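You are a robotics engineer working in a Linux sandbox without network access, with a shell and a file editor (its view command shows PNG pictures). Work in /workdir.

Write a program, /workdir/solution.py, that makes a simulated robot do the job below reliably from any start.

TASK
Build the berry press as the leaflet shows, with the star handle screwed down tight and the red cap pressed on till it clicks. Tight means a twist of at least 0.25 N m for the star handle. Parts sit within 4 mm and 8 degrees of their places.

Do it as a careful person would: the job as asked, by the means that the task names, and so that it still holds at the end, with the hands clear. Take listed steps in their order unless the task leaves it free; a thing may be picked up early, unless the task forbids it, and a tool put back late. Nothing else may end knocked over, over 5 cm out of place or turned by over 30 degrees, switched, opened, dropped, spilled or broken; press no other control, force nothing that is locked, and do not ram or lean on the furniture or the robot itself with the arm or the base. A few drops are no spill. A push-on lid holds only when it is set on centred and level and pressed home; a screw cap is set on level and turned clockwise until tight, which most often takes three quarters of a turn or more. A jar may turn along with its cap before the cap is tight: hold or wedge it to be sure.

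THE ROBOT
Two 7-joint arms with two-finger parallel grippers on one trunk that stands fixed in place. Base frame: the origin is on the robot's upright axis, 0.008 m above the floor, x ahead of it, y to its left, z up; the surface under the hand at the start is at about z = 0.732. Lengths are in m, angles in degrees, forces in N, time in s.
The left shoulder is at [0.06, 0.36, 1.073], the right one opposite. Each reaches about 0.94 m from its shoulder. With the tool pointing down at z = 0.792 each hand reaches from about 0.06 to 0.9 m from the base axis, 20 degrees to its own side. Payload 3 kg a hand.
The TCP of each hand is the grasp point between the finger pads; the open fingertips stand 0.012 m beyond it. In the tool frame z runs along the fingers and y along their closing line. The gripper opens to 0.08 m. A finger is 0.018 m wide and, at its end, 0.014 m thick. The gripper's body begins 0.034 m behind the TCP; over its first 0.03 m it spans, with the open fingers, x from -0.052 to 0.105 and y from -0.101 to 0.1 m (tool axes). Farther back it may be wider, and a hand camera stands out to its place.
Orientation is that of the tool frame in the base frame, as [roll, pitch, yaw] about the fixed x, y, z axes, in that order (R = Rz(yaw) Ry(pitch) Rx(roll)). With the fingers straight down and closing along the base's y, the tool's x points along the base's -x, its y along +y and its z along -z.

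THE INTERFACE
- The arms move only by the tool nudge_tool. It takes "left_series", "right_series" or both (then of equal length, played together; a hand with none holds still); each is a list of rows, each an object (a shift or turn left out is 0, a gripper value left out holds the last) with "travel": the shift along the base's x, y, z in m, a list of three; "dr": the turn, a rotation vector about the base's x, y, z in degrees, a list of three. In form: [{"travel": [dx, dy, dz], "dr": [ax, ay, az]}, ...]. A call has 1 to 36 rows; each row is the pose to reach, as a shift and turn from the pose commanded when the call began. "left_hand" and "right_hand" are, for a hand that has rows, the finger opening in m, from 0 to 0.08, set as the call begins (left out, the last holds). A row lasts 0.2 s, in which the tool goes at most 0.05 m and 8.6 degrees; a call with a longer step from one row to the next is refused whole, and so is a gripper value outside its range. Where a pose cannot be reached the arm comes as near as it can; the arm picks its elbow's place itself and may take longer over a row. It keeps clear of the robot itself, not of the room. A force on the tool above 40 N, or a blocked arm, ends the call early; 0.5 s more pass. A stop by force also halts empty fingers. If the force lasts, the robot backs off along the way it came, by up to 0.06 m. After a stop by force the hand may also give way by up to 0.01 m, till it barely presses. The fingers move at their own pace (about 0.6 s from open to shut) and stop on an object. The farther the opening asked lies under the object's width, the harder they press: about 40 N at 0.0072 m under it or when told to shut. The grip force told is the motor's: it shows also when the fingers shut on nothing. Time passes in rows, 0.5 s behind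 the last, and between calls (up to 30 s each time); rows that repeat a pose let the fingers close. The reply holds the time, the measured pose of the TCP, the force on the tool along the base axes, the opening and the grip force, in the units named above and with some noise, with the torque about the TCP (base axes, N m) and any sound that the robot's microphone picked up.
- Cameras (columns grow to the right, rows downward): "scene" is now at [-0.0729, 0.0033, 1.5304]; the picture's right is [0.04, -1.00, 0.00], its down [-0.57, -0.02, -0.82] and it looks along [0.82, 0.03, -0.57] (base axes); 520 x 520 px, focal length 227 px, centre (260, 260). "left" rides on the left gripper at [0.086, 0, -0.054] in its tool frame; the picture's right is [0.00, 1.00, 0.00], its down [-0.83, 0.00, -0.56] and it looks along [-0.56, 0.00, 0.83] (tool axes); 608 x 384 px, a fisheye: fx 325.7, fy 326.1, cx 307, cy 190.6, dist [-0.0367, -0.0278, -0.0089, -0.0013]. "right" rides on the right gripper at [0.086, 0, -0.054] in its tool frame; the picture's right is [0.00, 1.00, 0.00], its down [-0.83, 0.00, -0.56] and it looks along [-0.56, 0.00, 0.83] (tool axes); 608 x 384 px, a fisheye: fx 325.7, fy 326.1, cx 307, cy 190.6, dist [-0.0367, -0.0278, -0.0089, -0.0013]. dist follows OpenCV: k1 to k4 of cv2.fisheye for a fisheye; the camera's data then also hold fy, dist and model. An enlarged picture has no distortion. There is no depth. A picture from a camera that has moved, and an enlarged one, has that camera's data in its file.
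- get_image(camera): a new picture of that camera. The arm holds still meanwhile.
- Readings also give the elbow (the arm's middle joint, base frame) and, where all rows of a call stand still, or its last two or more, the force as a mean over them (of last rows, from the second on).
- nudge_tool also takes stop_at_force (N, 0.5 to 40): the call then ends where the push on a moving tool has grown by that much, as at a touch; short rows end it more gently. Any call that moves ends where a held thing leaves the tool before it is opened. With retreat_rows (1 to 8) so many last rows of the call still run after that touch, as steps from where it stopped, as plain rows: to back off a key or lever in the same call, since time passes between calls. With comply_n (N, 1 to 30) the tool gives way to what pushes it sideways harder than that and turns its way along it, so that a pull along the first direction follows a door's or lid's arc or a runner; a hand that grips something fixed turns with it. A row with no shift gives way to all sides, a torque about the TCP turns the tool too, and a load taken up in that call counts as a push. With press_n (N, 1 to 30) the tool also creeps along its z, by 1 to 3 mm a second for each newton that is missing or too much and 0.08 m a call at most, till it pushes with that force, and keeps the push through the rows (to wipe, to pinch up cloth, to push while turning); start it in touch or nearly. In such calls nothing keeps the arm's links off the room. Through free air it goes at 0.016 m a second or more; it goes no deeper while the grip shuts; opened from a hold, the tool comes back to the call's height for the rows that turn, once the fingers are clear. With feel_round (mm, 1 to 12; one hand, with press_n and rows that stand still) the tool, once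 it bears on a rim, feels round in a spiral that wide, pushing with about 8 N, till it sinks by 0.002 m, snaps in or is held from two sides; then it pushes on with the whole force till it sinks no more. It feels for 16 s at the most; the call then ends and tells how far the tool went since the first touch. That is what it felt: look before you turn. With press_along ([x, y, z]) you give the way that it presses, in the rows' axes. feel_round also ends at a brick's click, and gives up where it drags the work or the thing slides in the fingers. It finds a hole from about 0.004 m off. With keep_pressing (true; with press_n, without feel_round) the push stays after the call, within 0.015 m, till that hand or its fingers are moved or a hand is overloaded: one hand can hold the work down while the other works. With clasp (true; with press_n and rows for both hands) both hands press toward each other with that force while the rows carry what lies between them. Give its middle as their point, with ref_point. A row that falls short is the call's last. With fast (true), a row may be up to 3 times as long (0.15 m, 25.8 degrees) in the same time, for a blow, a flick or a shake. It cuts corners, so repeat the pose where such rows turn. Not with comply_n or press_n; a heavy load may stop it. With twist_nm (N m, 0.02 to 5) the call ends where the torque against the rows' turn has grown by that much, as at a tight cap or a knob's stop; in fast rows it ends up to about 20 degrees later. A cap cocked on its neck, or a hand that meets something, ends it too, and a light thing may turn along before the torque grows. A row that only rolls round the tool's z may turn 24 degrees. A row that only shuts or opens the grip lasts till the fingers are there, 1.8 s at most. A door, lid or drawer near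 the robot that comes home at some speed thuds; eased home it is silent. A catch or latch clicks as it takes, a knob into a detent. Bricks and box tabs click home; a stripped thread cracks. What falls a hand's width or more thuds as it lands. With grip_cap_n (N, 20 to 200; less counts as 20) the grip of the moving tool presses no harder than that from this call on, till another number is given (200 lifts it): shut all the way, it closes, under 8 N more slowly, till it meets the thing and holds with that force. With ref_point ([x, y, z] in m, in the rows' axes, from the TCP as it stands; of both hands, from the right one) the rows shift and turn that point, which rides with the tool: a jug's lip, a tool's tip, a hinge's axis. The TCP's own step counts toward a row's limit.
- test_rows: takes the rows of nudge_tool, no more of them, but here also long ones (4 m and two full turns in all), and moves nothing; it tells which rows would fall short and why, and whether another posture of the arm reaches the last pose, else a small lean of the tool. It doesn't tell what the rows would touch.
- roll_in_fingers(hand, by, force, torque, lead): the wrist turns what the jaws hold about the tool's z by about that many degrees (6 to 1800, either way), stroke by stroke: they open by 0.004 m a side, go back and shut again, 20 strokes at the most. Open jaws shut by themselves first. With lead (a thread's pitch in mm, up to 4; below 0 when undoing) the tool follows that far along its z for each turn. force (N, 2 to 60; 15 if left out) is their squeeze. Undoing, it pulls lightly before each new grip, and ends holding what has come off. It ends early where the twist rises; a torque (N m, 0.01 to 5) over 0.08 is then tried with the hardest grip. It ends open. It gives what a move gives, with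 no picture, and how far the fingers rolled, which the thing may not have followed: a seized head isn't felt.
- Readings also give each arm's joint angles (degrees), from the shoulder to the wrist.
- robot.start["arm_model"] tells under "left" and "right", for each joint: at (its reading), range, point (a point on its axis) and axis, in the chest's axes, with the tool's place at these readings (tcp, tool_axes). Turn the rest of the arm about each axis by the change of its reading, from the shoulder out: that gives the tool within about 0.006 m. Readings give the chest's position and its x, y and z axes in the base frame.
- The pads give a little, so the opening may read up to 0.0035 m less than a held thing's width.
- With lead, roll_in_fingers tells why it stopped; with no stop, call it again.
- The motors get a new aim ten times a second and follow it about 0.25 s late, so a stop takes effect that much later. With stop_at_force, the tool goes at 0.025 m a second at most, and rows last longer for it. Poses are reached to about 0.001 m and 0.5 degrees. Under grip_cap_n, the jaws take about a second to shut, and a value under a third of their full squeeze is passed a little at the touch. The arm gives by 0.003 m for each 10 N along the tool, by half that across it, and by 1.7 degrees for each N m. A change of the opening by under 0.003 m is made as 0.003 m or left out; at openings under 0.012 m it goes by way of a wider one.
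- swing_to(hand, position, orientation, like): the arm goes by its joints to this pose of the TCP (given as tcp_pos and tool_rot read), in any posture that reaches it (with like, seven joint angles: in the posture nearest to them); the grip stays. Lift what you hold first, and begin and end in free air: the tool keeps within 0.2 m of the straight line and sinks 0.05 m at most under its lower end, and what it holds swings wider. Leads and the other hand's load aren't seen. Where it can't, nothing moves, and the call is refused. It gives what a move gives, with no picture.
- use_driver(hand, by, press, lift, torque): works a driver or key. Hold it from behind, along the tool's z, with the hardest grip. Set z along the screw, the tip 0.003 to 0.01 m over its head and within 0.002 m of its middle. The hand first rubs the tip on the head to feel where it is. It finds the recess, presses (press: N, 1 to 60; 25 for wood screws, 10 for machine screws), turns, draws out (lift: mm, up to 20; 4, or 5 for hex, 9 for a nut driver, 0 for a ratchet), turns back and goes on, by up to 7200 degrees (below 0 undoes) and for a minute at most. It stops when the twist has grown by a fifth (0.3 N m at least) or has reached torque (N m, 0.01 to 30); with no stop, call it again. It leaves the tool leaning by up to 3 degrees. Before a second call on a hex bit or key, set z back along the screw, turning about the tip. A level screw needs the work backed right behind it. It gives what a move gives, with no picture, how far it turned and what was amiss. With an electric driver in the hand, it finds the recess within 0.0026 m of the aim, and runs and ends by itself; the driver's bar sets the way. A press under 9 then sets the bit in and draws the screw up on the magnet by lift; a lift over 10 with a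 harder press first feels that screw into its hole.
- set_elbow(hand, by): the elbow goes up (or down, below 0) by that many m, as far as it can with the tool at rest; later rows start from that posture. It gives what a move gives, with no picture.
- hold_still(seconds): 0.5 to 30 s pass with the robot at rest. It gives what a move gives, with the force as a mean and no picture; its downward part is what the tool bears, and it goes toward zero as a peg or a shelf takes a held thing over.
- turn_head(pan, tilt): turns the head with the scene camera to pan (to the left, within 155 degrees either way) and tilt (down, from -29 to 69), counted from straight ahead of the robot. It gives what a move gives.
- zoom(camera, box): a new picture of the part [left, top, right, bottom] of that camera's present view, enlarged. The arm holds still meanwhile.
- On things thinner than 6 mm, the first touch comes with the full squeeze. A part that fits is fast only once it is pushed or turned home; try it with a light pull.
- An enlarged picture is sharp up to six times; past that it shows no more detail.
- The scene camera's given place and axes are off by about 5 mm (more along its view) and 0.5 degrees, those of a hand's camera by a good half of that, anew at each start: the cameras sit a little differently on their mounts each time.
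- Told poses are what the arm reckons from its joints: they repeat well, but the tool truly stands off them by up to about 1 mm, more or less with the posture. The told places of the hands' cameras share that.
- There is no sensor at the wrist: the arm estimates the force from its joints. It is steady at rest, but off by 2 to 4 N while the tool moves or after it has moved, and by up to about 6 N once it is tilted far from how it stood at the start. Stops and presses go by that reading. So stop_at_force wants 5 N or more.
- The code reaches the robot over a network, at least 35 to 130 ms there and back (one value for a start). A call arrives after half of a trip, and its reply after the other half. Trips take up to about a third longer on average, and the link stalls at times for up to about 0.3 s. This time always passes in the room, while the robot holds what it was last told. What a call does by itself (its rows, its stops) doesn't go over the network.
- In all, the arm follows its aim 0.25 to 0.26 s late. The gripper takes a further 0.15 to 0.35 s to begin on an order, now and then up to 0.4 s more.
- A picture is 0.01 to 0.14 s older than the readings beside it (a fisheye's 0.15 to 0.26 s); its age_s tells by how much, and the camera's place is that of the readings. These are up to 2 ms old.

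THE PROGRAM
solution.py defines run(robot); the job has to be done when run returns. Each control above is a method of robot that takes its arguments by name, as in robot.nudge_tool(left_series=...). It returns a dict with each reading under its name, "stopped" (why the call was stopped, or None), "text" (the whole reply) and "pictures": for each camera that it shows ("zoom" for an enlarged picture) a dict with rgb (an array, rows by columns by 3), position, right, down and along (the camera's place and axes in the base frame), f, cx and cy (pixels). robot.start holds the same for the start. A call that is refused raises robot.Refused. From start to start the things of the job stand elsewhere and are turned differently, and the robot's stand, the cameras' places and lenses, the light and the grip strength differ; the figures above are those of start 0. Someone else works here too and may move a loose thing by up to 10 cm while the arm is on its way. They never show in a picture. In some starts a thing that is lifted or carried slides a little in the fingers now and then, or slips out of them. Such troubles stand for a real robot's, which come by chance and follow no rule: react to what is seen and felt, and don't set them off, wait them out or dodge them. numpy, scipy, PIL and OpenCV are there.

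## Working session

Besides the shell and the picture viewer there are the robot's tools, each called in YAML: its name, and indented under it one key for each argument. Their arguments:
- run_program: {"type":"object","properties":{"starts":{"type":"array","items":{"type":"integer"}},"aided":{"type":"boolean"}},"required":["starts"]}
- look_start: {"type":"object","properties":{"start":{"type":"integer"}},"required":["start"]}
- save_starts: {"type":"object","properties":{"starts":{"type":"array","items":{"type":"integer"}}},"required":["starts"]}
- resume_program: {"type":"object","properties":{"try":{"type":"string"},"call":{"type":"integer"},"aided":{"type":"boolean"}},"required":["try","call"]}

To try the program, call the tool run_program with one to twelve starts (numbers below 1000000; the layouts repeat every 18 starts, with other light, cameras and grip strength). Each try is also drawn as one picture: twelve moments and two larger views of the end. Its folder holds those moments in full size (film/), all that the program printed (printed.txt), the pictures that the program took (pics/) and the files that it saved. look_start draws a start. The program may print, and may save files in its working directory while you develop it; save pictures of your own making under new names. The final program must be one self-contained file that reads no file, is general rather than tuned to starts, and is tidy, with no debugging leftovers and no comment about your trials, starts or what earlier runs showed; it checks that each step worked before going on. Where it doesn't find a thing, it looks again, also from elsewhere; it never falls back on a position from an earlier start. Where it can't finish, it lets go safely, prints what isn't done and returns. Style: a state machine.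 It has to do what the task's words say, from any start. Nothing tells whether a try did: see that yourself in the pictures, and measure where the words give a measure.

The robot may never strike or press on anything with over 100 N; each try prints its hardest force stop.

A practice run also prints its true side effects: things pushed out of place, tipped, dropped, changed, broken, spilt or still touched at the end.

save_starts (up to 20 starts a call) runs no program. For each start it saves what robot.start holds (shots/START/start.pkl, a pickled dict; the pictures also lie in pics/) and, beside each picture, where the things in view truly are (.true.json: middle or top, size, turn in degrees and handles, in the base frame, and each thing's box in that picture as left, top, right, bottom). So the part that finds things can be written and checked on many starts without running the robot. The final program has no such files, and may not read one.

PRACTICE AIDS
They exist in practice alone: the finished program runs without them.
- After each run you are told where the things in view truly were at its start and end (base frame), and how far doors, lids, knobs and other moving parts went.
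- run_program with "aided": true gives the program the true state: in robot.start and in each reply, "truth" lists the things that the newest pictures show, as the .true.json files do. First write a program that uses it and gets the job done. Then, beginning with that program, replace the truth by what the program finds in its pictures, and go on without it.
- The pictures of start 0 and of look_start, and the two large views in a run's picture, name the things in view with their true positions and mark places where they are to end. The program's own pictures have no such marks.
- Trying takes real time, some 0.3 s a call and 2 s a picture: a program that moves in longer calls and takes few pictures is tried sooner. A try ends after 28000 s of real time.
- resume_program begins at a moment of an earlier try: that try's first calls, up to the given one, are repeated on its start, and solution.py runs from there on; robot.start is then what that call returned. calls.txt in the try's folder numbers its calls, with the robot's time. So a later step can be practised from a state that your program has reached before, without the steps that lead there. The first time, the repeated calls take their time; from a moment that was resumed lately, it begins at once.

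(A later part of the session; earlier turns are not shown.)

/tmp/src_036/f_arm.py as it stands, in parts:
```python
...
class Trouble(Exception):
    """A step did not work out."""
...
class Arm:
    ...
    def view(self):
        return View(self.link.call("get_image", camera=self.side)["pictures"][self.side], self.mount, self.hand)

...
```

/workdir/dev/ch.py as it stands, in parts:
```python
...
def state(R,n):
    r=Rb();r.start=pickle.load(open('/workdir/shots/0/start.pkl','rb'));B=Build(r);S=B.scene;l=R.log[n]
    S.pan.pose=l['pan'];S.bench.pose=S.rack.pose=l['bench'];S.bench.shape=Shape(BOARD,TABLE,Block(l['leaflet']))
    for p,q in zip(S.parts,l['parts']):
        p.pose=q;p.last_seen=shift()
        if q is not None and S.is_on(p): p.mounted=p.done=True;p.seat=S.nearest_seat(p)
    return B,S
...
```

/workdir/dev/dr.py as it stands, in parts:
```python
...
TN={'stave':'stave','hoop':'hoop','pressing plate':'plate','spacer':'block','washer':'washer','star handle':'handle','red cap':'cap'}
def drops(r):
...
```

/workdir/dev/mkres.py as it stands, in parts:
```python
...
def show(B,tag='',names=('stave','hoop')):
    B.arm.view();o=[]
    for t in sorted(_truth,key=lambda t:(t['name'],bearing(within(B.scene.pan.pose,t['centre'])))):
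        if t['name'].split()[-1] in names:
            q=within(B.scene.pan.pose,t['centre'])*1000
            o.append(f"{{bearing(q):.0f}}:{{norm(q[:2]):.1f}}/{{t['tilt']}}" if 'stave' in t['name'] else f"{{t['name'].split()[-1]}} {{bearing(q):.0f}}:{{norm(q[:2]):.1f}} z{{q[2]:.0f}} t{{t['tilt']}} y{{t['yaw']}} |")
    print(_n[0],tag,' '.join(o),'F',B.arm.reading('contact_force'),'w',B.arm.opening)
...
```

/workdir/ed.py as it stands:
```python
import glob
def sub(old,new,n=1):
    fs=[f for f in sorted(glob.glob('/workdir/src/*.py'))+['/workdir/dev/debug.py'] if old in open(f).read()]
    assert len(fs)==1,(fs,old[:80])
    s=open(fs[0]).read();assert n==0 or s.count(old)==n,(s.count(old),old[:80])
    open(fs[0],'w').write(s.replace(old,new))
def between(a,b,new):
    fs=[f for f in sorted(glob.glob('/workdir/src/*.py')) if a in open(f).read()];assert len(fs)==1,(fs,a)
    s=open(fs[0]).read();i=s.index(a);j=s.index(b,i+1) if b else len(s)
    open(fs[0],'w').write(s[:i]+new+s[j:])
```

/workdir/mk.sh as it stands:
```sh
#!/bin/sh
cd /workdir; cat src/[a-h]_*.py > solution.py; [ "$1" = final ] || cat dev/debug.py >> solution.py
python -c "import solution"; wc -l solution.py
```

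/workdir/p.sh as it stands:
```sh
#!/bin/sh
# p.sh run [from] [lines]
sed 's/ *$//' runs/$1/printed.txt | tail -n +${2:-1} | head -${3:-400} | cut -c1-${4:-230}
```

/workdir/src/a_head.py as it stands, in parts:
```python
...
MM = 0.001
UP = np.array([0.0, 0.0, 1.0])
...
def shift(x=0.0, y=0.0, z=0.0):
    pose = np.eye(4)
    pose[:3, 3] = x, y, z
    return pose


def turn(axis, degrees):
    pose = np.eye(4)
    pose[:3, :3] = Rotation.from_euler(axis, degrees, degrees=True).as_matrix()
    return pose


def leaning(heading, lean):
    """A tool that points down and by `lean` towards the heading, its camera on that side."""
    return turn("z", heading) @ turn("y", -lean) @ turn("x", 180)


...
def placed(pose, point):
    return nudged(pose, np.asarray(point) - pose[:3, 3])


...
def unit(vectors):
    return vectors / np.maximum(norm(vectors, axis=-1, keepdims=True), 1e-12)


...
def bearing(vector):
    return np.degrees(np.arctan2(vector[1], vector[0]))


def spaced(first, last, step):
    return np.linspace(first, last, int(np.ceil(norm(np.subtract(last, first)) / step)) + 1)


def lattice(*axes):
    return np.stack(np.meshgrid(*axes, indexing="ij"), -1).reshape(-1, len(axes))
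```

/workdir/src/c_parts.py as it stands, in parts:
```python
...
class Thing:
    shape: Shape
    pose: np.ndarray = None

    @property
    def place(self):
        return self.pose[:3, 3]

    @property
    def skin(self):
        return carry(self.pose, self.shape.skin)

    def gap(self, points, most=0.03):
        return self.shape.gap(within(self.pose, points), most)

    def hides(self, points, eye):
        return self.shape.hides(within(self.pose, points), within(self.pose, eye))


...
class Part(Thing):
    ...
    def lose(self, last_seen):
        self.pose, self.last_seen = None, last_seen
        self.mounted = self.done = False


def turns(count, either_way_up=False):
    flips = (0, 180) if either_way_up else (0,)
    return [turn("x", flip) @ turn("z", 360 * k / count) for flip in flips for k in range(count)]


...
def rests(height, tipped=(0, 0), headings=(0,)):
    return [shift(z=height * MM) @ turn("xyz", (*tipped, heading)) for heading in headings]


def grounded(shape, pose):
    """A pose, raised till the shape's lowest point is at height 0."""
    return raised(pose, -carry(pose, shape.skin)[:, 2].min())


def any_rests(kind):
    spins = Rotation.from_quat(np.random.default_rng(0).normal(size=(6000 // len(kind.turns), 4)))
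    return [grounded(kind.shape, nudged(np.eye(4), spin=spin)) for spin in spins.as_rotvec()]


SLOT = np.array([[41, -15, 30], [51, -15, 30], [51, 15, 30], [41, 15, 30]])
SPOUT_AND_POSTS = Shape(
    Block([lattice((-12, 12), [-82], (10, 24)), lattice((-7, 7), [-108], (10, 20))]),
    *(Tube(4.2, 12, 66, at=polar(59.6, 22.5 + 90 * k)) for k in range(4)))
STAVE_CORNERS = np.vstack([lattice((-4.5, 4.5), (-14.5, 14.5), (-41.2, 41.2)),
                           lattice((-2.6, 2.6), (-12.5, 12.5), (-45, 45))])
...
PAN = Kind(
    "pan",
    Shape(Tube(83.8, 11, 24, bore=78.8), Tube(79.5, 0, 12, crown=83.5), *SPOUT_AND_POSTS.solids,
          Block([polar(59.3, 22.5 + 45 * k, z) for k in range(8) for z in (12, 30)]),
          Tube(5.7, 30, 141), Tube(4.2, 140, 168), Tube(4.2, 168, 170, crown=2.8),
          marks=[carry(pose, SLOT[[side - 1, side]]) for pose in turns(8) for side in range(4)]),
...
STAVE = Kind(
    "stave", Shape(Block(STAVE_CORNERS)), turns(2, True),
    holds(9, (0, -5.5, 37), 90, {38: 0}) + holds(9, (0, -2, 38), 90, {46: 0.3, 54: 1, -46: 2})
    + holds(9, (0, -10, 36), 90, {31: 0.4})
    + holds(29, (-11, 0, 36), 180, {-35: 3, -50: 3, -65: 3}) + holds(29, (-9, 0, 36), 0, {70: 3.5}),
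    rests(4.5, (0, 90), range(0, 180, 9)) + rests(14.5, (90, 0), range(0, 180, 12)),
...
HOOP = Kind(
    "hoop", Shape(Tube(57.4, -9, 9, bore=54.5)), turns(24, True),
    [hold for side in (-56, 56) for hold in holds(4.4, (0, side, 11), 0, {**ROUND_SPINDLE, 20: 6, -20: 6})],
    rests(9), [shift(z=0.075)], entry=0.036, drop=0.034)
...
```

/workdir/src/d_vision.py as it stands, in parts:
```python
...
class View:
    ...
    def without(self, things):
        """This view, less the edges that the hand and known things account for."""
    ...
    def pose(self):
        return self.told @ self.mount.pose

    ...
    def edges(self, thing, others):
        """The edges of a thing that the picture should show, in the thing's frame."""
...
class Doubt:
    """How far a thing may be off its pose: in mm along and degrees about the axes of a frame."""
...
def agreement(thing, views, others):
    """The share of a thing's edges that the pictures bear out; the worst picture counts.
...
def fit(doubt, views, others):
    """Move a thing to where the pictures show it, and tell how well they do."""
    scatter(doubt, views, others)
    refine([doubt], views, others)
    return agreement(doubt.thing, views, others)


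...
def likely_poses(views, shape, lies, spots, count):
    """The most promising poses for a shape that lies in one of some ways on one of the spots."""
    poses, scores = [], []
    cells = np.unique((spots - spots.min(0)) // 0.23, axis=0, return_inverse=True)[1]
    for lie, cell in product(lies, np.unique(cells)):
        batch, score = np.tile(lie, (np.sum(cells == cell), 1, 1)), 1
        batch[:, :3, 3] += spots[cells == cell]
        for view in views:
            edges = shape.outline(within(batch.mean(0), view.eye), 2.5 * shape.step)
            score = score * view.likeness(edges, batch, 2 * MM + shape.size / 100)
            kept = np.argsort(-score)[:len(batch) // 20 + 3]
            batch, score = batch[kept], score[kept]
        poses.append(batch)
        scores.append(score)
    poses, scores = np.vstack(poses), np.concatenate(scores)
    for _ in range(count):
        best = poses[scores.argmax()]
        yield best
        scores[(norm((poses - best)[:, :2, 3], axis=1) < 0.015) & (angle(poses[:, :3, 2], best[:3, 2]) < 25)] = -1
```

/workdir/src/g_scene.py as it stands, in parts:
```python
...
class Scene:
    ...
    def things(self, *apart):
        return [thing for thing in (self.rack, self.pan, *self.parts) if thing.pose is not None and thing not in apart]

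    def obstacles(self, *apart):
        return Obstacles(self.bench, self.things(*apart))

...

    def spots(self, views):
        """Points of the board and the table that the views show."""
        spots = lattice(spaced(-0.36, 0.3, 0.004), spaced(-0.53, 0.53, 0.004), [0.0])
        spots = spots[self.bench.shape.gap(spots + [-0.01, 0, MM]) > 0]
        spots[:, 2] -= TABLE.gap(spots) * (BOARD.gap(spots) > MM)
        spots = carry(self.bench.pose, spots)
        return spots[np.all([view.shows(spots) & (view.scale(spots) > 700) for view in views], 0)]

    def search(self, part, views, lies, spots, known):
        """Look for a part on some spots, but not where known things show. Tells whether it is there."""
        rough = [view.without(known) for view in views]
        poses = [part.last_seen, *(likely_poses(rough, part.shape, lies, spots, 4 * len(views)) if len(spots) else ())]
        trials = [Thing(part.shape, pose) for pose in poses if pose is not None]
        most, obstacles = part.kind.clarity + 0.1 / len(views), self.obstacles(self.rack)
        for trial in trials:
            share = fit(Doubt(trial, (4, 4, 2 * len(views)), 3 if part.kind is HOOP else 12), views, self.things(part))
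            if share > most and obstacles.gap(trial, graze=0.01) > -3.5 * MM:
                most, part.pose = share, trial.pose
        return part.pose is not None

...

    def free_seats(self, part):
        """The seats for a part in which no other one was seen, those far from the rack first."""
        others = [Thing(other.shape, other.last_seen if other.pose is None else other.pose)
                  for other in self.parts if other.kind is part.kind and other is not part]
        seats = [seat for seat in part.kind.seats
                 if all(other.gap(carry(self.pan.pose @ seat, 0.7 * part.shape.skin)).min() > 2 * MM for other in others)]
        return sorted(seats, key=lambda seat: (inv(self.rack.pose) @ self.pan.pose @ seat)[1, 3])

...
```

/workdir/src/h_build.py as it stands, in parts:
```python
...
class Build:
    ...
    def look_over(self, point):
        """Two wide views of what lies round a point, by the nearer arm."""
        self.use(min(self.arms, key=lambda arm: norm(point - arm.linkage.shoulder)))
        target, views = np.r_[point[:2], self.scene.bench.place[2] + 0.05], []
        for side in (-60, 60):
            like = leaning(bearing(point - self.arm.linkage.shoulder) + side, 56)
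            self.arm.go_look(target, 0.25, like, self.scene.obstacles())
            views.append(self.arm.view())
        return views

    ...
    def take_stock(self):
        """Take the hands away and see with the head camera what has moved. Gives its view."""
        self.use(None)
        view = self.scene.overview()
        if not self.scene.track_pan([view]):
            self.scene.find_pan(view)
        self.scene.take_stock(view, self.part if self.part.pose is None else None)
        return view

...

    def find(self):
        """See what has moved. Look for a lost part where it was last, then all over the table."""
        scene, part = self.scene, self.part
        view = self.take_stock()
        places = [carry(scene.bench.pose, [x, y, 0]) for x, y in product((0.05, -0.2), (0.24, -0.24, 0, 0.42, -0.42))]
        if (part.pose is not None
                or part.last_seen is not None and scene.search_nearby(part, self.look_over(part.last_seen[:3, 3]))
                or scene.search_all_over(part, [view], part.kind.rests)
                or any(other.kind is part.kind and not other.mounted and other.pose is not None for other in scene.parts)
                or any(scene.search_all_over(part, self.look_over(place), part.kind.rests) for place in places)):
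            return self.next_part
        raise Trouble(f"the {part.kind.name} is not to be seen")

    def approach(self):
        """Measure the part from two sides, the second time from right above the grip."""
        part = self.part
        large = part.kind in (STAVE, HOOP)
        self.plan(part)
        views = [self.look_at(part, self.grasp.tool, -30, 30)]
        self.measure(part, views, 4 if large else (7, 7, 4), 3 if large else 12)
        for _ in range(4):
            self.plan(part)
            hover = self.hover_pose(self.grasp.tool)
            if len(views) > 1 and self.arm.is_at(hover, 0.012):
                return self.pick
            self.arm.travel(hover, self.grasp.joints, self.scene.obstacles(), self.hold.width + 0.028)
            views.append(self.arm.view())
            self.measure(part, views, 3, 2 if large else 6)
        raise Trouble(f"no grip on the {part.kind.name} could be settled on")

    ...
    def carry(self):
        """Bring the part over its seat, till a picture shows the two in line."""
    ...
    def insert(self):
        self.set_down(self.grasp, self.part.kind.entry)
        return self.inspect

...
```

View /workdir/a.png

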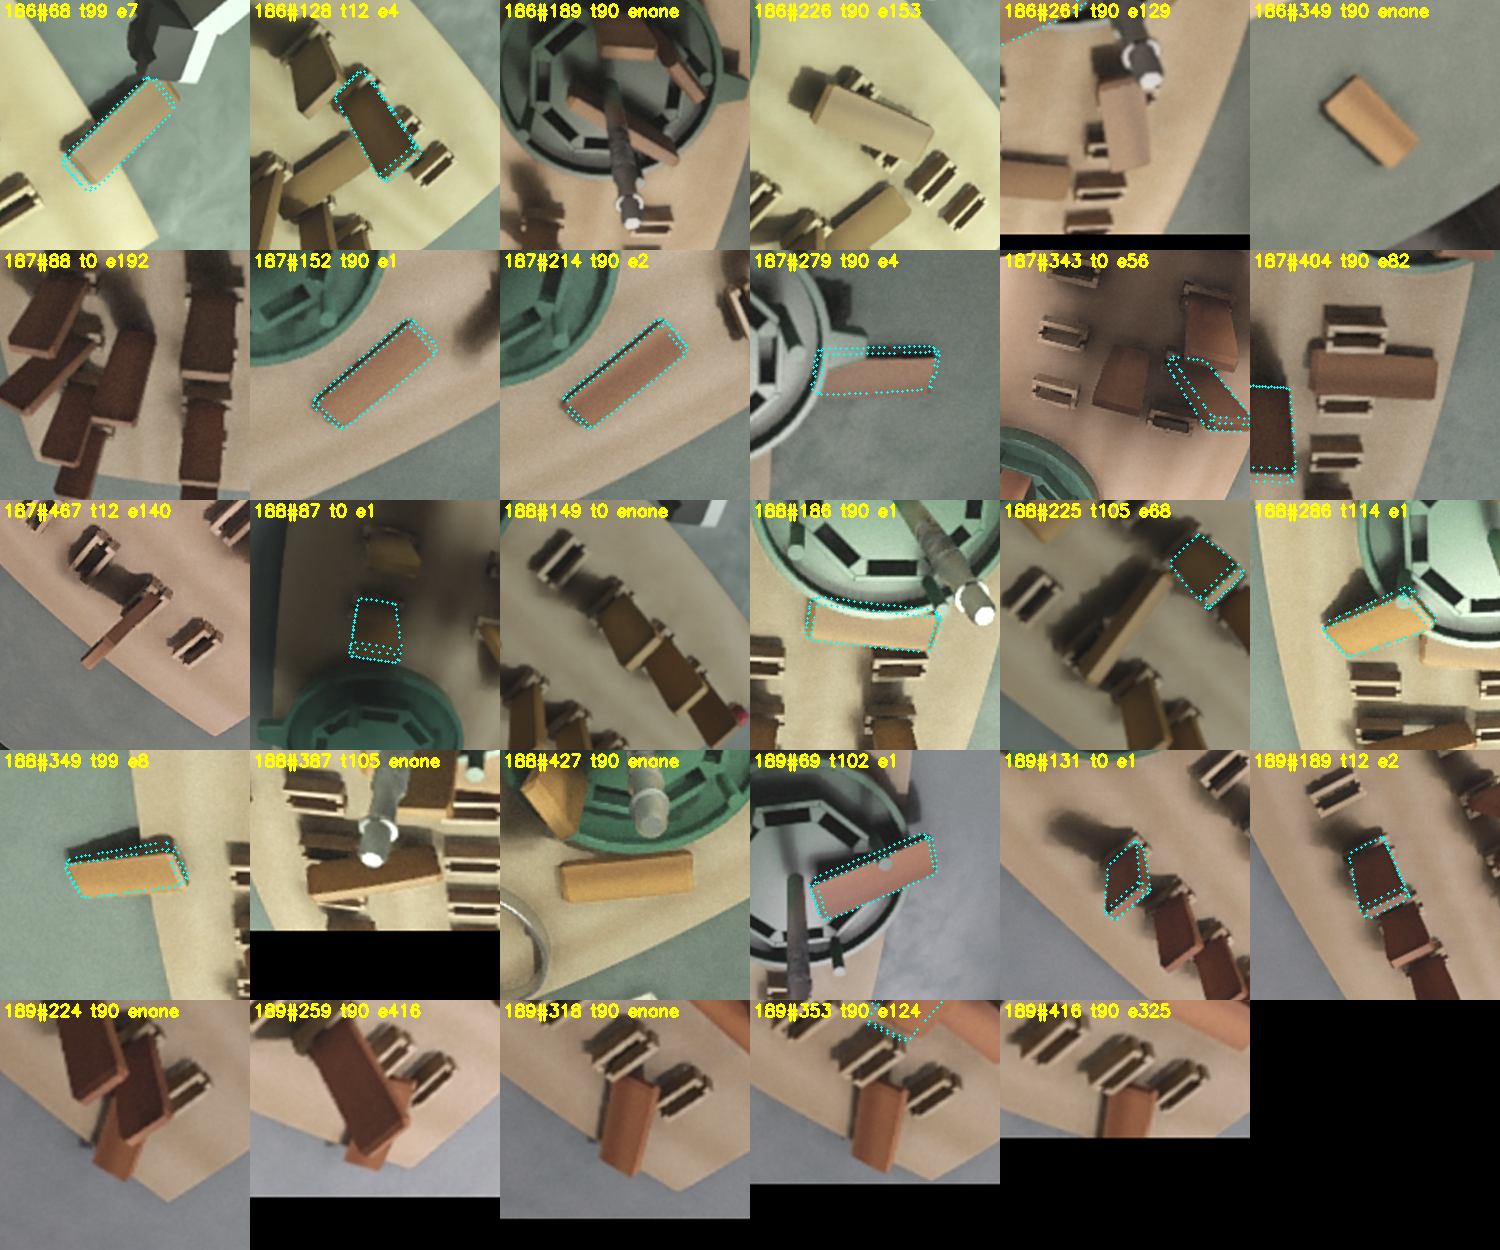

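```bash
cd /workdir; N=$(grep -n '# 467 FIND' runs/037_start187/printed.txt | cut -d: -f1); ./p.sh 037_start187 $N 22 260; sed -n '486,492p' runs/037_start187/calls.txt | cut -c1-200;  N=$(grep -n '# 441 PICK' runs/037_start189/printed.txt | cut -d: -f1); ./p.sh 037_start189 $N 36 200
```

```text
876.9 # 467 FIND stave r [ 34  40  16  75 -49  58 -92] w 0.0061 cpu 268
      #487 fit stave v2 q0.74 moved [ 2.3 -0.2 -0.9] [-2.3 -4.9  1.2] tilt 1/0 err [ 0.5 -0.5 -0.7]
      #487 fit stave v2 q0.86 moved [ 2.4 -7.7 -4.5] [-15.7   3.  -20.3] tilt 91/90 err [0.3 0.2 0.6]
900.0 # 487 APPROACH stave l [ 46  23  -7 118 -72  56 -48] w 0.08 cpu 294
    934.5 # 489 nudge_tool ['stops so far: 1, the hardest at 58 N', 'stopped in row 25 (left hand): the force on the tool passed its limit at 58 N (the readings are from after the stop)'] [0.6601, 0.1333, 0.8443] [-0.5, 0.1, 4.5] 0.08
approach: the left hand did not arrive: stopped in row 25 (left hand): the force on the tool passed its limit at 58 N (the readings are from after the stop); the commanded pose is now the measured one
934.5 # 489 RECOVER stave l [ 27  30  -7 121  -8   8  20] w 0.08 cpu 298
    936.0 # 490 nudge_tool ['stops so far: 1, the hardest at 58 N'] [0.6601, 0.1337, 0.8444] [-0.2, 0.0, 3.1] 0.08
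    937.4 # 491 nudge_tool ['stops so far: 1, the hardest at 58 N'] [0.6601, 0.1334, 0.8936] [-0.5, 0.8, 1.2] 0.08
937.4 # 491 FIND stave l [ 27  24  -6 122  -7  13  19] w 0.08 cpu 298
    941.9 # 493 nudge_tool ['stops so far: 1, the hardest at 58 N'] [0.4198, 0.4998, 1.0704] [0.6, 0.1, 0.3] 0.08
941.9 # 504 APPROACH stave l [  7 -32 -26 147 -15  63  -8] w 0.08 cpu 304
    958.3 # 506 nudge_tool ['stops so far: 1, the hardest at 58 N'] [0.6618, 0.1328, 0.8429] [-8.6, 0.9, 29.2] 0.08
approach: the left hand did not arrive: it fell short
958.3 # 506 RECOVER stave l [ 32  31 -11 121  -8   6  22] w 0.08 cpu 309
    959.9 # 507 nudge_tool ['stops so far: 1, the hardest at 58 N'] [0.6618, 0.1328, 0.8429] [-8.5, 0.8, 28.9] 0.08
    961.2 # 508 nudge_tool ['stops so far: 1, the hardest at 58 N'] [0.66, 0.1341, 0.8777] [0.6, 0.6, 1.6] 0.08
961.2 # 508 FIND stave l [ 26  26  -6 122  -7  11  19] w 0.08 cpu 309
    965.7 # 510 nudge_tool ['stops so far: 1, the hardest at 58 N'] [0.4196, 0.5, 1.07] [1.5, 1.4, 0.4] 0.08
965.7 # 521 APPROACH stave l [  7 -32 -26 147 -15  63  -9] w 0.08 cpu 315
    981.7 # 523 nudge_tool ['stops so far: 2, the hardest at 59 N', 'stopped in row 20 (left hand): the force on the tool passed its limit at 59 N (the readings are from after the stop)'] [0.6621, 0.1326, 0.8446] [-1.5, 0.3, 5.4] 0.08
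approach: the left hand did not arrive: stopped in row 20 (left hand): the force on the tool passed its limit at 59 N (the readings are from after the stop); the commanded pose is now the measured one
486 900.0 s nudge_tool
487 900.1 s get_image
488 928.9 s test_rows
489 934.5 s nudge_tool
490 936.0 s nudge_tool
491 937.4 s nudge_tool
492 937.5 s test_rows
883.2 # 441 PICK stave l [ 57  32 -35 128  84  35  60] w 0.0569 cpu 347 cost 0.68 lift 0 hold 7
896.1 # 445 CARRY stave l [ 55  35 -33 126  87  36  57] w 0.0281 cpu 347
      #446 fit stave v1 q0.95 moved [-0.   0.3  0.1] [-0.   0.1 -0. ] tilt 90/90 err [-0.1 -0.4  1.2]
      #446 fit stave v1 q0.97 moved [-0.1  0.3 -0.1] [-0.2  0.8 -0.2] tilt 91/90 err [-0.2 -0.3  1.4]
      #446 fit stave v1 q0.96 moved [-0.1  0.4 -0.1] [-0.6  0.9 -0.6] tilt 91/90 err [-0.3 -0.3  1.4]
896.1 # 446 PARK stave l [ 55  35 -33 126  87  36  57] w 0.0281 cpu 347
park: the stave needs another grip
911.5 # 452 RECOVER stave l [   5   47  -22   91   74   92 -141] w 0.0362 cpu 347
914.9 # 454 FIND stave l [   6   42  -24   93   73   94 -138] w 0.043 cpu 347
      #472 fit stave v2 q0.83 moved [-0.5 -0.7 -2. ] [-0.  -0.1  0.1] tilt 0/180 err [ 0.6 -0.2  0.7]
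      #472 fit stave v2 q0.75 moved [-1.1 -3.3 -3.8] [ 4.7 15.1  3.5] tilt 92/90 err [-0.3  0.4  3.5]
      #472 fit stave v2 q0.80 moved [ 0.1 -1.  -0.7] [-1.5 -5.2  3.3] tilt 0/180 err [ 0.6 -0.1  0.6]
      #472 fit stave v2 q0.56 moved [ 0.6 -0.3 -0.1] [-3.2 -0.7 -0.4] tilt 150/180 err [ -4.1 -19.    8.4]
      #472 fit stave v2 q0.83 moved [-1.  -3.1 -4.6] [ 9.1 -0.9  7. ] tilt 90/90 err [-0.3  0.6  2.5]
937.3 # 472 APPROACH stave l [ 46  24 -23 120 -67  51 -49] w 0.0799 cpu 376
      #475 fit stave v1 q0.68 moved [-0.1  0.9 -0.3] [-0.2 -1.  -0.8] tilt 90/90 err [-0.4  1.5  2.1]
      #478 fit stave v2 q0.67 moved [ 1.4 -1.5 -1.6] [ 0.4 -0.7  0.5] tilt 90/90 err [ 1.  -0.   0.5]
977.3 # 478 PICK stave l [   4   46   -2   91   28   50 -113] w 0.0571 cpu 386 cost 0.78 lift 3 hold 32
    984.6 # 480 nudge_tool ['stopped in row 11 (left hand): the force on the tool changed by as much as was asked'] [0.7389, 0.2831, 0.7606] [3.2, -2.2, 1.3] 0.036
pick: the hand met something on its way to the stave
984.6 # 480 RECOVER stave l [   5   51   -2   89   30   46 -114] w 0.036 cpu 386
988.0 # 482 FIND stave l [   4   45   -2   92   29   49 -113] w 0.043 cpu 386
993.3 # 493 APPROACH stave l [ -9 -29 -11 147  -6  61 -16] w 0.043 cpu 393
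      #496 fit stave v1 q0.67 moved [-0.4  0.9  0.4] [ 0.1 -0.6  0.1] tilt 90/90 err [0.6 0.9 0.9]
      #499 fit stave v2 q0.67 moved [ 0.4 -0.6 -0.3] [-0.2 -0.3  0.1] tilt 90/90 err [1.  0.3 0.7]
1015.9 # 499 PICK stave l [  10   46   -8   91   35   50 -116] w 0.0571 cpu 403 cost 0.69 lift 2 hold 32
1027.8 # 503 CARRY stave l [   8   47   -7   92   35   48 -116] w 0.0281 cpu 403
      #504 fit stave v1 q0.93 moved [ 0.2  0.6 -0.3] [ 0.1 -0.   0.1] tilt 91/91 err [ 0.7 -0.3  1. ]
      #504 fit stave v1 q0.94 moved [ 0.4  0.4 -0.5] [ 0.1 -0.   0.3] tilt 91/91 err [ 0.6 -0.1  1.1]
      #504 fit stave v1 q0.94 moved [ 0.4  0.8 -0.4] [ 0.2 -0.  -0.1] tilt 91/91 err [ 0.9 -0.2  1.1]
1027.8 # 504 PARK stave l [   8   47   -7   92   35   48 -116] w 0.0281 cpu 403
    1034.9 # 506 nudge_tool ['stops so far: 1, the hardest at 50 N', 'stopped in row 30 (left hand): the force on the tool passed its limit at 50 N (the readings are from after the stop)'] [0.7047, 0.
park: the left hand did not arrive: stopped in row 30 (left hand): the force on the tool passed its limit at 50 N (the readings are from after the stop); the commanded pose is now the measured one
1034.9 # 506 RECOVER stave l [ -4  53 -12  86  73  92  39] w 0.0277 cpu 403
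1034.9 # 506 CARRY stave l [ -4  53 -12  86  73  92  39] w 0.0277 cpu 403
      #507 fit stave v1 q0.71 moved [ 0.8 -0.2  1.8] [-0.  -0.1 -0.1] tilt 1/3 err [-0.3  2.5  0.4]
```

```bash
cd /workdir; export OMP_NUM_THREADS=1 OPENBLAS_NUM_THREADS=1; cat > dev/sn.py <<'E'
import sys,re;sys.path.insert(0,'dev')
from ch import *
from dr import drops,TN
for r in sys.argv[1:]:
    for R,n0,hv,kind,t,found,nxt in drops(r):
        B,S=state(R,hv[0]);l=R.log[hv[0]];V=[R.view(n) for n in hv]
        known=[p[:3,3] for p in l['parts'] if p is not None]
        T={tuple(x['centre']):x for n in range(n0,hv[1]+1) if n in R.log for x in R.log[n]['truth'] or [] if x['name'].endswith(TN[kind.name]) and min(norm(k-x['centre']) for k in known)>.012}
        F=[f for f in R.fits if f['n']==hv[1] and len(f['views'])==2];last=F[0]['start']
        o=f'{r[-3:]} {n0}:'
        for c,x in T.items():
            c=np.array(c);d=norm((c-last[:3,3])[:2])
            if d>.2: o+=f' [far {d*1000:.0f}]';continue
            got=max([f['q'] for f in F if norm(f['pose'][:3,3]-c)<.009]+[0])
            lies=[placed(p,[0,0,0]) for p in any_rests(kind)];best=(0,)
            for P in likely_poses(V,kind.shape,lies,c[None]+lattice(*[[-.002,.002]]*3),3):
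                th=Thing(kind.shape,P);q=fit(Doubt(th,2,8),V,S.things())
                best=max(best,(q,[round(float(agreement(th,[v],S.things())),2) for v in V]))
            o+=f" [d{d*1000:.0f} z{(c[2]-l['bench'][2,3])*1000:.0f} t{x['tilt']} got {got:.2f} best {best[-1]}]"
        print(o,'false',[round(float(f['q']),2) for f in F if f['q']>.5 and all(norm(f['pose'][:3,3]-c)>.015 for c in T)],flush=True)
E
python dev/sn.py 037_start186 037_start187 2>&1 | cut -c1-250 | tail -20 & python dev/sn.py 037_start188 037_start189 2>&1 | cut -c1-250 | tail -20; wait
```

```text
188 87: [d0 z46 t0 got 0.79 best [0.77, 0.89]] false []
188 149: [d71 z46 t0 got 0.62 best [0.42, 0.87]] false []
188 186: [d83 z5 t90 got 0.78 best [0.95, 0.77]] [d166 z46 t0 got 0.00 best [0.79, 0.8]] false []
188 225: [d40 z26 t105 got 0.69 best [0.73, 0.69]] [d88 z46 t0 got 0.87 best [0.89, 0.89]] false []
188 286: [d183 z26 t105 got 0.00 best [0.78, 0.72]] [d72 z21 t114 got 0.86 best [0.93, 0.86]] false []
188 349: [d160 z26 t105 got 0.00 best [0.45, 0.63]] [d163 z3 t99 got 0.00 best [0.9, 0.77]] false []
188 387: [far 230] [d105 z13 t115 got 0.00 best [0.95, 0.87]] false [0.52]
188 427: [far 216] [d66 z5 t90 got 0.82 best [0.83, 0.92]] [d158 z13 t115 got 0.00 best [0.94, 0.77]] false [0.55]
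189 69: [d72 z35 t102 got 0.90 best [0.96, 0.9]] false [0.55]
189 131: [d0 z45 t0 got 0.69 best [0.67, 0.88]] false []
189 189: [d39 z45 t12 got 0.63 best [0.71, 0.91]] false []
189 224: [d161 z12 t90 got 0.00 best [0.67, 0.85]] false []
189 259: [d9 z75 t0 got 0.00 best [0.8, 0.81]] [far 320] false []
189 318: [far 216] [d192 z12 t90 got 0.00 best [0.9, 0.8]] [d113 z12 t90 got 0.00 best [0.85, 0.62]] false [0.52]
189 353: [d192 z22 t111 got 0.00 best [0.84, 0.66]] [far 241] [d163 z5 t90 got 0.00 best [0.42, 0.35]] [d118 z17 t96 got 0.00 best [0.87, 0.7]] false [0.56]
189 416: [d141 z22 t111 got 0.00 best [0.89, 0.87]] [far 324] [far 254] [d102 z-4 t90 got 0.00 best [0.89, 0.94]] false []
186 68: [d105 z2 t99 got 0.00 best [0.78, 0.84]] false []
186 128: [d112 z47 t15 got 0.00 best [0.74, 0.9]] [d85 z45 t12 got 0.64 best [0.84, 0.84]] [d114 z12 t90 got 0.00 best [0.66, 0.81]] false []
186 189: [far 208] [d43 z45 t90 got 0.59 best [0.94, 0.72]] [far 235] false []
186 226: [d109 z19 t90 got 0.00 best [0.76, 0.83]] [d140 z47 t15 got 0.00 best [0.73, 0.8]] [d48 z45 t90 got 0.88 best [0.9, 0.94]] [d159 z12 t90 got 0.00 best [0.66, 0.65]] false []
186 261: [d193 z19 t90 got 0.00 best [0.67, 0.64]] [d199 z47 t15 got 0.00 best [0.73, 0.68]] [d72 z31 t76 got 0.83 best [0.9, 0.81]] [far 230] false []
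186 349: [d191 z19 t90 got 0.00 best [0.67, 0.7]] [d197 z47 t17 got 0.00 best [0.81, 0.75]] [far 224] [far 228] false [0.54]
187 88: [d171 z48 t18 got 0.00 best [0.78, 0.8]] [d132 z46 t0 got 0.00 best [0.82, 0.76]] false [0.63]
187 152: [d191 z48 t18 got 0.00 best [0.88, 0.92]] [d71 z5 t90 got 0.88 best [0.86, 0.91]] [d172 z46 t0 got 0.00 best [0.73, 0.69]] false []
187 214: [d76 z5 t90 got 0.87 best [0.88, 0.95]] [d199 z48 t18 got 0.00 best [0.88, 0.91]] [d180 z46 t0 got 0.00 best [0.84, 0.61]] false [0.61]
187 279: [far 269] [far 242] [d149 z-4 t90 got 0.00 best [0.92, 0.82]] false []
187 343: [d32 z48 t17 got 0.87 best [0.89, 0.93]] [d32 z46 t12 got 0.77 best [0.77, 0.85]] [d35 z46 t0 got 0.86 best [0.87, 0.86]] false []
187 404: [d145 z46 t12 got 0.00 best [0.81, 0.81]] [d106 z12 t90 got 0.00 best [0.91, 0.89]] [d92 z46 t0 got 0.81 best [0.89, 0.83]] false []
187 467: [d115 z46 t12 got 0.00 best [0.94, 0.92]] [d86 z12 t90 got 0.86 best [0.89, 0.9]] [d44 z46 t0 got 0.74 best [0.73, 0.97]] false [0.52]
```

```bash
cd /workdir; export OMP_NUM_THREADS=1 OPENBLAS_NUM_THREADS=1; python - <<'E'
from ed import *
between('''def any_rests(kind):''','''SLOT = ''','''def any_rests(kind):
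    """Poses of a part every way up, leaving out those that look the same."""
    either_way_up = kind.turns[-1][2, 2] < 0
    rolls = range(0, 360 * (1 + either_way_up) // len(kind.turns), 30)
    return [grounded(kind.shape, turn("zyz", (roll, tilt, heading)))
            for roll, tilt in product(rolls, range(0, 181 - 90 * either_way_up, 15))
            for heading in np.arange(0, 360, 360 / round(1 + 29 * np.sin(np.radians(tilt))))]


''')
between('''    def search(self, part''','''    def free_seats''','''    def lost(self, kind):
        return [part for part in self.parts if part.kind is kind and part.pose is None]

    def search(self, kind, views, lies, spots, known):
        """Look for the lost parts of a kind on some spots, but not where known things show."""
        rough = [view.without(known) for view in views]
        poses = [part.last_seen for part in self.lost(kind) if part.last_seen is not None]
        poses += likely_poses(rough, kind.shape, lies, spots, 4 ** len(views)) if len(spots) else ()
        shares = {}
        for trial in (Thing(kind.shape, pose) for pose in poses):
            shares[trial] = fit(Doubt(trial, (4, 4, 2 * len(views)), 3 if kind is HOOP else 12), views, self.things())
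        for trial in sorted(shares, key=shares.get, reverse=True):
            free = all(thing.gap(trial.core).min() > 0 for thing in self.things(self.rack))
            if shares[trial] > kind.clarity + 0.1 and free and self.lost(kind):
                self.lost(kind)[0].pose = trial.pose

    def search_nearby(self, kind, views, point):
        """Look round a point for parts that lie any way up, also on top of the rack or the pan."""
        spots = self.spots(views, 5.5 * MM)
        spots = spots[norm((spots - point)[:, :2], axis=1) < 0.2]
        on_rack = spots[self.rack.gap(spots) < 0.025] + 0.011 * UP
        on_pan = spots[norm(spots - self.pan.place, axis=1) < 0.09] + 0.027 * UP
        self.search(kind, views, any_rests(kind), np.vstack([spots, on_rack, on_pan]), self.things(self.rack, self.pan))

    def take_stock(self, view, apart=None):
        """See which loose parts are still where they were, and look for the others upright."""
        loose = [part for part in self.parts if not part.mounted and part is not apart]
        for part in loose:
            if part.pose is not None:
                trial, others = Thing(part.shape, part.pose), self.things(part)
                if len(view.edges(trial, others)) > 40 and fit(Doubt(trial, 2, 1), [view], others) < 0.5:
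                    part.lose(part.pose)
        for part in sorted(loose, key=lambda part: -part.shape.size):
            if part.pose is None and part.kind is not STAVE:
                upright = rests(-part.shape.low[2] / MM, headings=range(0, 360 // len(part.kind.turns), 20))
                self.search(part.kind, [view], upright, self.spots([view], 4 * MM), self.things())

''')
sub('''    def spots(self, views):''','''    def spots(self, views, step):''')
sub('spaced(-0.36, 0.3, 0.004), spaced(-0.53, 0.53, 0.004)','spaced(-0.36, 0.3, step), spaced(-0.53, 0.53, step)')
sub('''    def gap(self, points, most=0.03):
        return self.shape.gap(within''','''    @property
    def core(self):
        """Points that stay within the thing although its pose is a little off."""
        return carry(self.pose, self.shape.skin - 4 * MM * unit(self.shape.skin / self.shape.high))

    def gap(self, points, most=0.03):
        return self.shape.gap(within''')
E
grep -n 'rests' src/*.py | cut -c1-170
```

```text
src/c_parts.py:47:    rests: list             # the ways it can lie on a level top, upright first
src/c_parts.py:88:def rests(height, tipped=(0, 0), headings=(0,)):
src/c_parts.py:97:def any_rests(kind):
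src/c_parts.py:122:    turns(24), holds(11.4, (0, 0, 90), 0, {48: 0}), rests(0, headings=(0, 15, 30)), clarity=0.5)
src/c_parts.py:128:    rests(4.5, (0, 90), range(0, 180, 9)) + rests(14.5, (90, 0), range(0, 180, 12)),
src/c_parts.py:133:    rests(9), [shift(z=0.075)], entry=0.036, drop=0.034)
src/c_parts.py:137:    rests(21), [shift(z=0.051)], entry=0.140, drop=0.07)
src/c_parts.py:141:    rests(22) + rests(23, (0, 90), range(0, 180, 15)), [shift(z=0.094)], entry=0.098, drop=0.02, clarity=0.64)
src/c_parts.py:145:    rests(5) + rests(15, (0, 90), range(0, 180, 15)), [shift(z=0.121)], entry=0.054, drop=0.025)
src/c_parts.py:151:    rests(12, headings=(0, 20, 40)) + rests(24, (90, 0), range(0, 360, 20)),
src/c_parts.py:157:    rests(10) + rests(9, (0, 90), range(0, 360, 20)),
src/g_scene.py:43:        found = Thing(PAN.shape, next(likely_poses([view], PAN.shape, PAN.rests, spots, 1)))
src/g_scene.py:73:        lies = rests(0, headings=range(-24, 25, 2))
src/g_scene.py:85:        lies = rests(0, headings=bearing(self.bench.pose[:3, 0]) + np.arange(-12, 13))
src/g_scene.py:139:        self.search(kind, views, any_rests(kind), np.vstack([spots, on_rack, on_pan]), self.things(self.rack, self.pan))
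src/g_scene.py:151:                upright = rests(-part.shape.low[2] / MM, headings=range(0, 360 // len(part.kind.turns), 20))
src/h_build.py:350:                or scene.search_all_over(part, [view], part.kind.rests)
src/h_build.py:352:                or any(scene.search_all_over(part, self.look_over(place), part.kind.rests) for place in places)):
```

```bash
cd /workdir; export OMP_NUM_THREADS=1 OPENBLAS_NUM_THREADS=1; python - <<'E'
from ed import *
between('''    @property
    def core(self):''','''    def gap(self, points, most=0.03):
        return self.shape.gap(within''','')
sub('''            free = all(thing.gap(trial.core).min() > 0 for thing in self.things(self.rack))
            if shares[trial] > kind.clarity + 0.1 and free and self.lost(kind):
''','''            new = all(norm(thing.place - trial.place) > 0.012 for thing in self.things())
            free = self.obstacles(self.rack).gap(trial, graze=2 * MM) > -3.5 * MM
            if shares[trial] > kind.clarity + 0.08 and new and free and self.lost(kind):
''')
sub('''    rests: list             # the ways it can lie on a level top, upright first
''','')
between('def rests(height','def grounded','')
sub(''', rests(0, headings=(0, 15, 30)), clarity''',', clarity')
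sub('''    rests(4.5, (0, 90), range(0, 180, 9)) + rests(14.5, (90, 0), range(0, 180, 12)),
''','')
sub('rests(9), [shift(z=0.075)]','[shift(z=0.075)]')
sub('rests(21), [shift','[shift')
sub('rests(22) + rests(23, (0, 90), range(0, 180, 15)), ','')
sub('rests(5) + rests(15, (0, 90), range(0, 180, 15)), ','')
sub('''    rests(12, headings=(0, 20, 40)) + rests(24, (90, 0), range(0, 360, 20)),
''','')
sub('''    rests(10) + rests(9, (0, 90), range(0, 360, 20)),
''','')
sub('PAN.shape, PAN.rests, spots','PAN.shape, facing((0, 15, 30)), spots')
sub('rests(0, headings=range(-24, 25, 2))','facing(range(-24, 25, 2))')
sub('rests(0, headings=bearing(self.bench.pose[:3, 0]) + np.arange(-12, 13))','facing(bearing(self.bench.pose[:3, 0]) + np.arange(-12, 13))')
sub('''upright = rests(-part.shape.low[2] / MM, headings=range(0, 360 // len(part.kind.turns), 20))''',
'''upright = [grounded(part.shape, pose) for pose in facing(range(0, 360 // len(part.kind.turns), 20))]''')
sub('''def turns(count''','''def facing(headings):
    return [turn("z", heading) for heading in headings]


def turns(count''')
between('''    def find(self):''','''    def approach(self):''','''    def find(self):
        """See what has moved. Look for lost parts where they were last, then all over the table."""
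        scene, kind = self.scene, self.part.kind
        self.take_stock()
        places = list(carry(scene.bench.pose, lattice((0.1, -0.16), (0.13, -0.13, 0.39, -0.39), [0])))
        for part in scene.lost(kind):
            if part.last_seen is not None:
                last = part.last_seen[:3, 3]
                places = [last] + sorted(places, key=lambda place: norm(place - last))
        for place in places:
            if scene.lost(kind):
                scene.search_nearby(kind, self.look_over(place), place)
        if all(part.mounted or part.pose is None for part in scene.parts if part.kind is kind) and scene.lost(kind):
            raise Trouble(f"the {kind.name} is not to be seen")
        return self.next_part

''')
sub('''self.scene.take_stock(view, self.part if self.part.pose is None else None)''','''missed = self.part.pose is None and self.part.last_seen is not None
        self.scene.take_stock(view, self.part if missed else None)''')
sub('''        """Take the hands away and see with the head camera what has moved. Gives its view."""''','''        """Take the hands away and see with the head camera what has moved."""''')
sub('''if missed else None)
        return view
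''','''if missed else None)
''')
sub('''        for side in (-60, 60):
            like = leaning(bearing(point - self.arm.linkage.shoulder) + side, 56)''','''        for side in ((-60, 60), (-90, 10), (-10, 90))[self.setbacks // 2 % 3]:
            like = leaning(bearing(point - self.arm.linkage.shoulder) + side, 56)''')
sub('"""Two wide views of what lies round a point, by the nearer arm."""','"""Two wide views of what lies round a point, by the nearer arm; from other sides after setbacks."""')
sub('''    cells = np.unique((spots - spots.min(0)) // 0.23, axis=0''','''    cells = np.unique((spots - spots.min(0)) // (0.23 if len(views) == 1 else 0.14), axis=0''')
E
./mk.sh; cat > dev/sn.py <<'E'
import sys,re;sys.path.insert(0,'dev')
from ch import *
from dr import drops,TN
for r in sys.argv[1:]:
    out=[]
    for R,n0,hv,kind,t,found,nxt in drops(r):
        B,S=state(R,hv[0]);l=R.log[hv[0]];V=[R.view(n) for n in hv];t0=time.time()
        known=[p[:3,3] for p in l['parts'] if p is not None]
        T={tuple(x['centre']):x for n in range(n0,hv[1]+1) if n in R.log for x in R.log[n]['truth'] or [] if x['name'].endswith(TN[kind.name]) and min(norm(k-x['centre']) for k in known)>.012}
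        F=[f for f in R.fits if f['n']==hv[1] and len(f['views'])==2];last=F[0]['start']
        lost=S.lost(kind)
        for p in lost: p.last_seen=last
        S.search_nearby(kind,V,last[:3,3]);G=[(p,agreement(p,V,S.things())) for p in lost if p.pose is not None]
        o=f'{r[-3:]} {n0} lost {len(lost)}:'
        for c,x in T.items():
            c=np.array(c);d=norm((c-last[:3,3])[:2])
            if d>.2: continue
            got=max([q for p,q in G if norm(p.place-c)<.009]+[0]);out+=[(hv[0],p.pose) for p,q in G if norm(p.place-c)<.009]
            o+=f" [d{d*1000:.0f} z{(c[2]-l['bench'][2,3])*1000:.0f} t{x['tilt']} {got:.2f}]"
        print(o,'false',[round(float(q),2) for p,q in G if all(norm(p.place-c)>.009 for c in T)],round(time.time()-t0),'s',flush=True)
    pickle.dump(out,open(f'/tmp/found_{r}.pkl','wb'))
E
timeout 570 python dev/sn.py 037_start186 037_start187 2>&1 | cut -c1-250 | tail -20 & timeout 570 python dev/sn.py 037_start188 037_start189 2>&1 | cut -c1-250 | tail -20; wait
```

```text
1739 solution.py
186 68 lost 1: [d105 z2 t99 0.78] false [] 46 s
186 128 lost 3: [d112 z47 t15 0.74] [d85 z45 t12 0.88] [d114 z12 t90 0.67] false [] 48 s
186 189 lost 3: [d43 z45 t90 0.73] false [] 43 s
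186 226 lost 4: [d109 z19 t90 0.80] [d140 z47 t15 0.00] [d48 z45 t90 0.87] [d159 z12 t90 0.00] false [] 44 s
186 261 lost 4: [d193 z19 t90 0.00] [d199 z47 t15 0.00] [d72 z31 t76 0.84] false [] 39 s
186 349 lost 4: [d191 z19 t90 0.00] [d197 z47 t17 0.00] false [] 42 s
187 88 lost 2: [d171 z48 t18 0.69] [d132 z46 t0 0.76] false [] 45 s
187 152 lost 3: [d191 z48 t18 0.83] [d71 z5 t90 0.87] [d172 z46 t0 0.71] false [] 44 s
187 214 lost 3: [d76 z5 t90 0.85] [d199 z48 t18 0.86] [d180 z46 t0 0.00] false [] 45 s
187 279 lost 3: [d149 z-4 t90 0.00] false [] 42 s
187 343 lost 3: [d32 z48 t17 0.87] [d32 z46 t12 0.79] [d35 z46 t0 0.87] false [] 42 s
187 404 lost 3: [d145 z46 t12 0.83] [d106 z12 t90 0.92] [d92 z46 t0 0.84] false [] 46 s
188 87 lost 1: [d0 z46 t0 0.77] false [] 49 s
188 149 lost 1: [d71 z46 t0 0.00] false [] 46 s
188 186 lost 2: [d83 z5 t90 0.76] [d166 z46 t0 0.00] false [] 43 s
188 225 lost 2: [d40 z26 t105 0.67] [d88 z46 t0 0.84] false [] 44 s
188 286 lost 2: [d183 z26 t105 0.00] [d72 z21 t114 0.86] false [] 42 s
188 349 lost 2: [d160 z26 t105 0.00] [d163 z3 t99 0.76] false [] 44 s
188 387 lost 2: [d105 z13 t115 0.81] false [] 41 s
188 427 lost 3: [d66 z5 t90 0.82] [d158 z13 t115 0.00] false [] 43 s
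189 69 lost 1: [d72 z35 t102 0.91] false [] 42 s
189 131 lost 1: [d0 z45 t0 0.69] false [] 45 s
189 189 lost 1: [d39 z45 t12 0.00] false [] 44 s
189 224 lost 1: [d161 z12 t90 0.00] false [] 47 s
```

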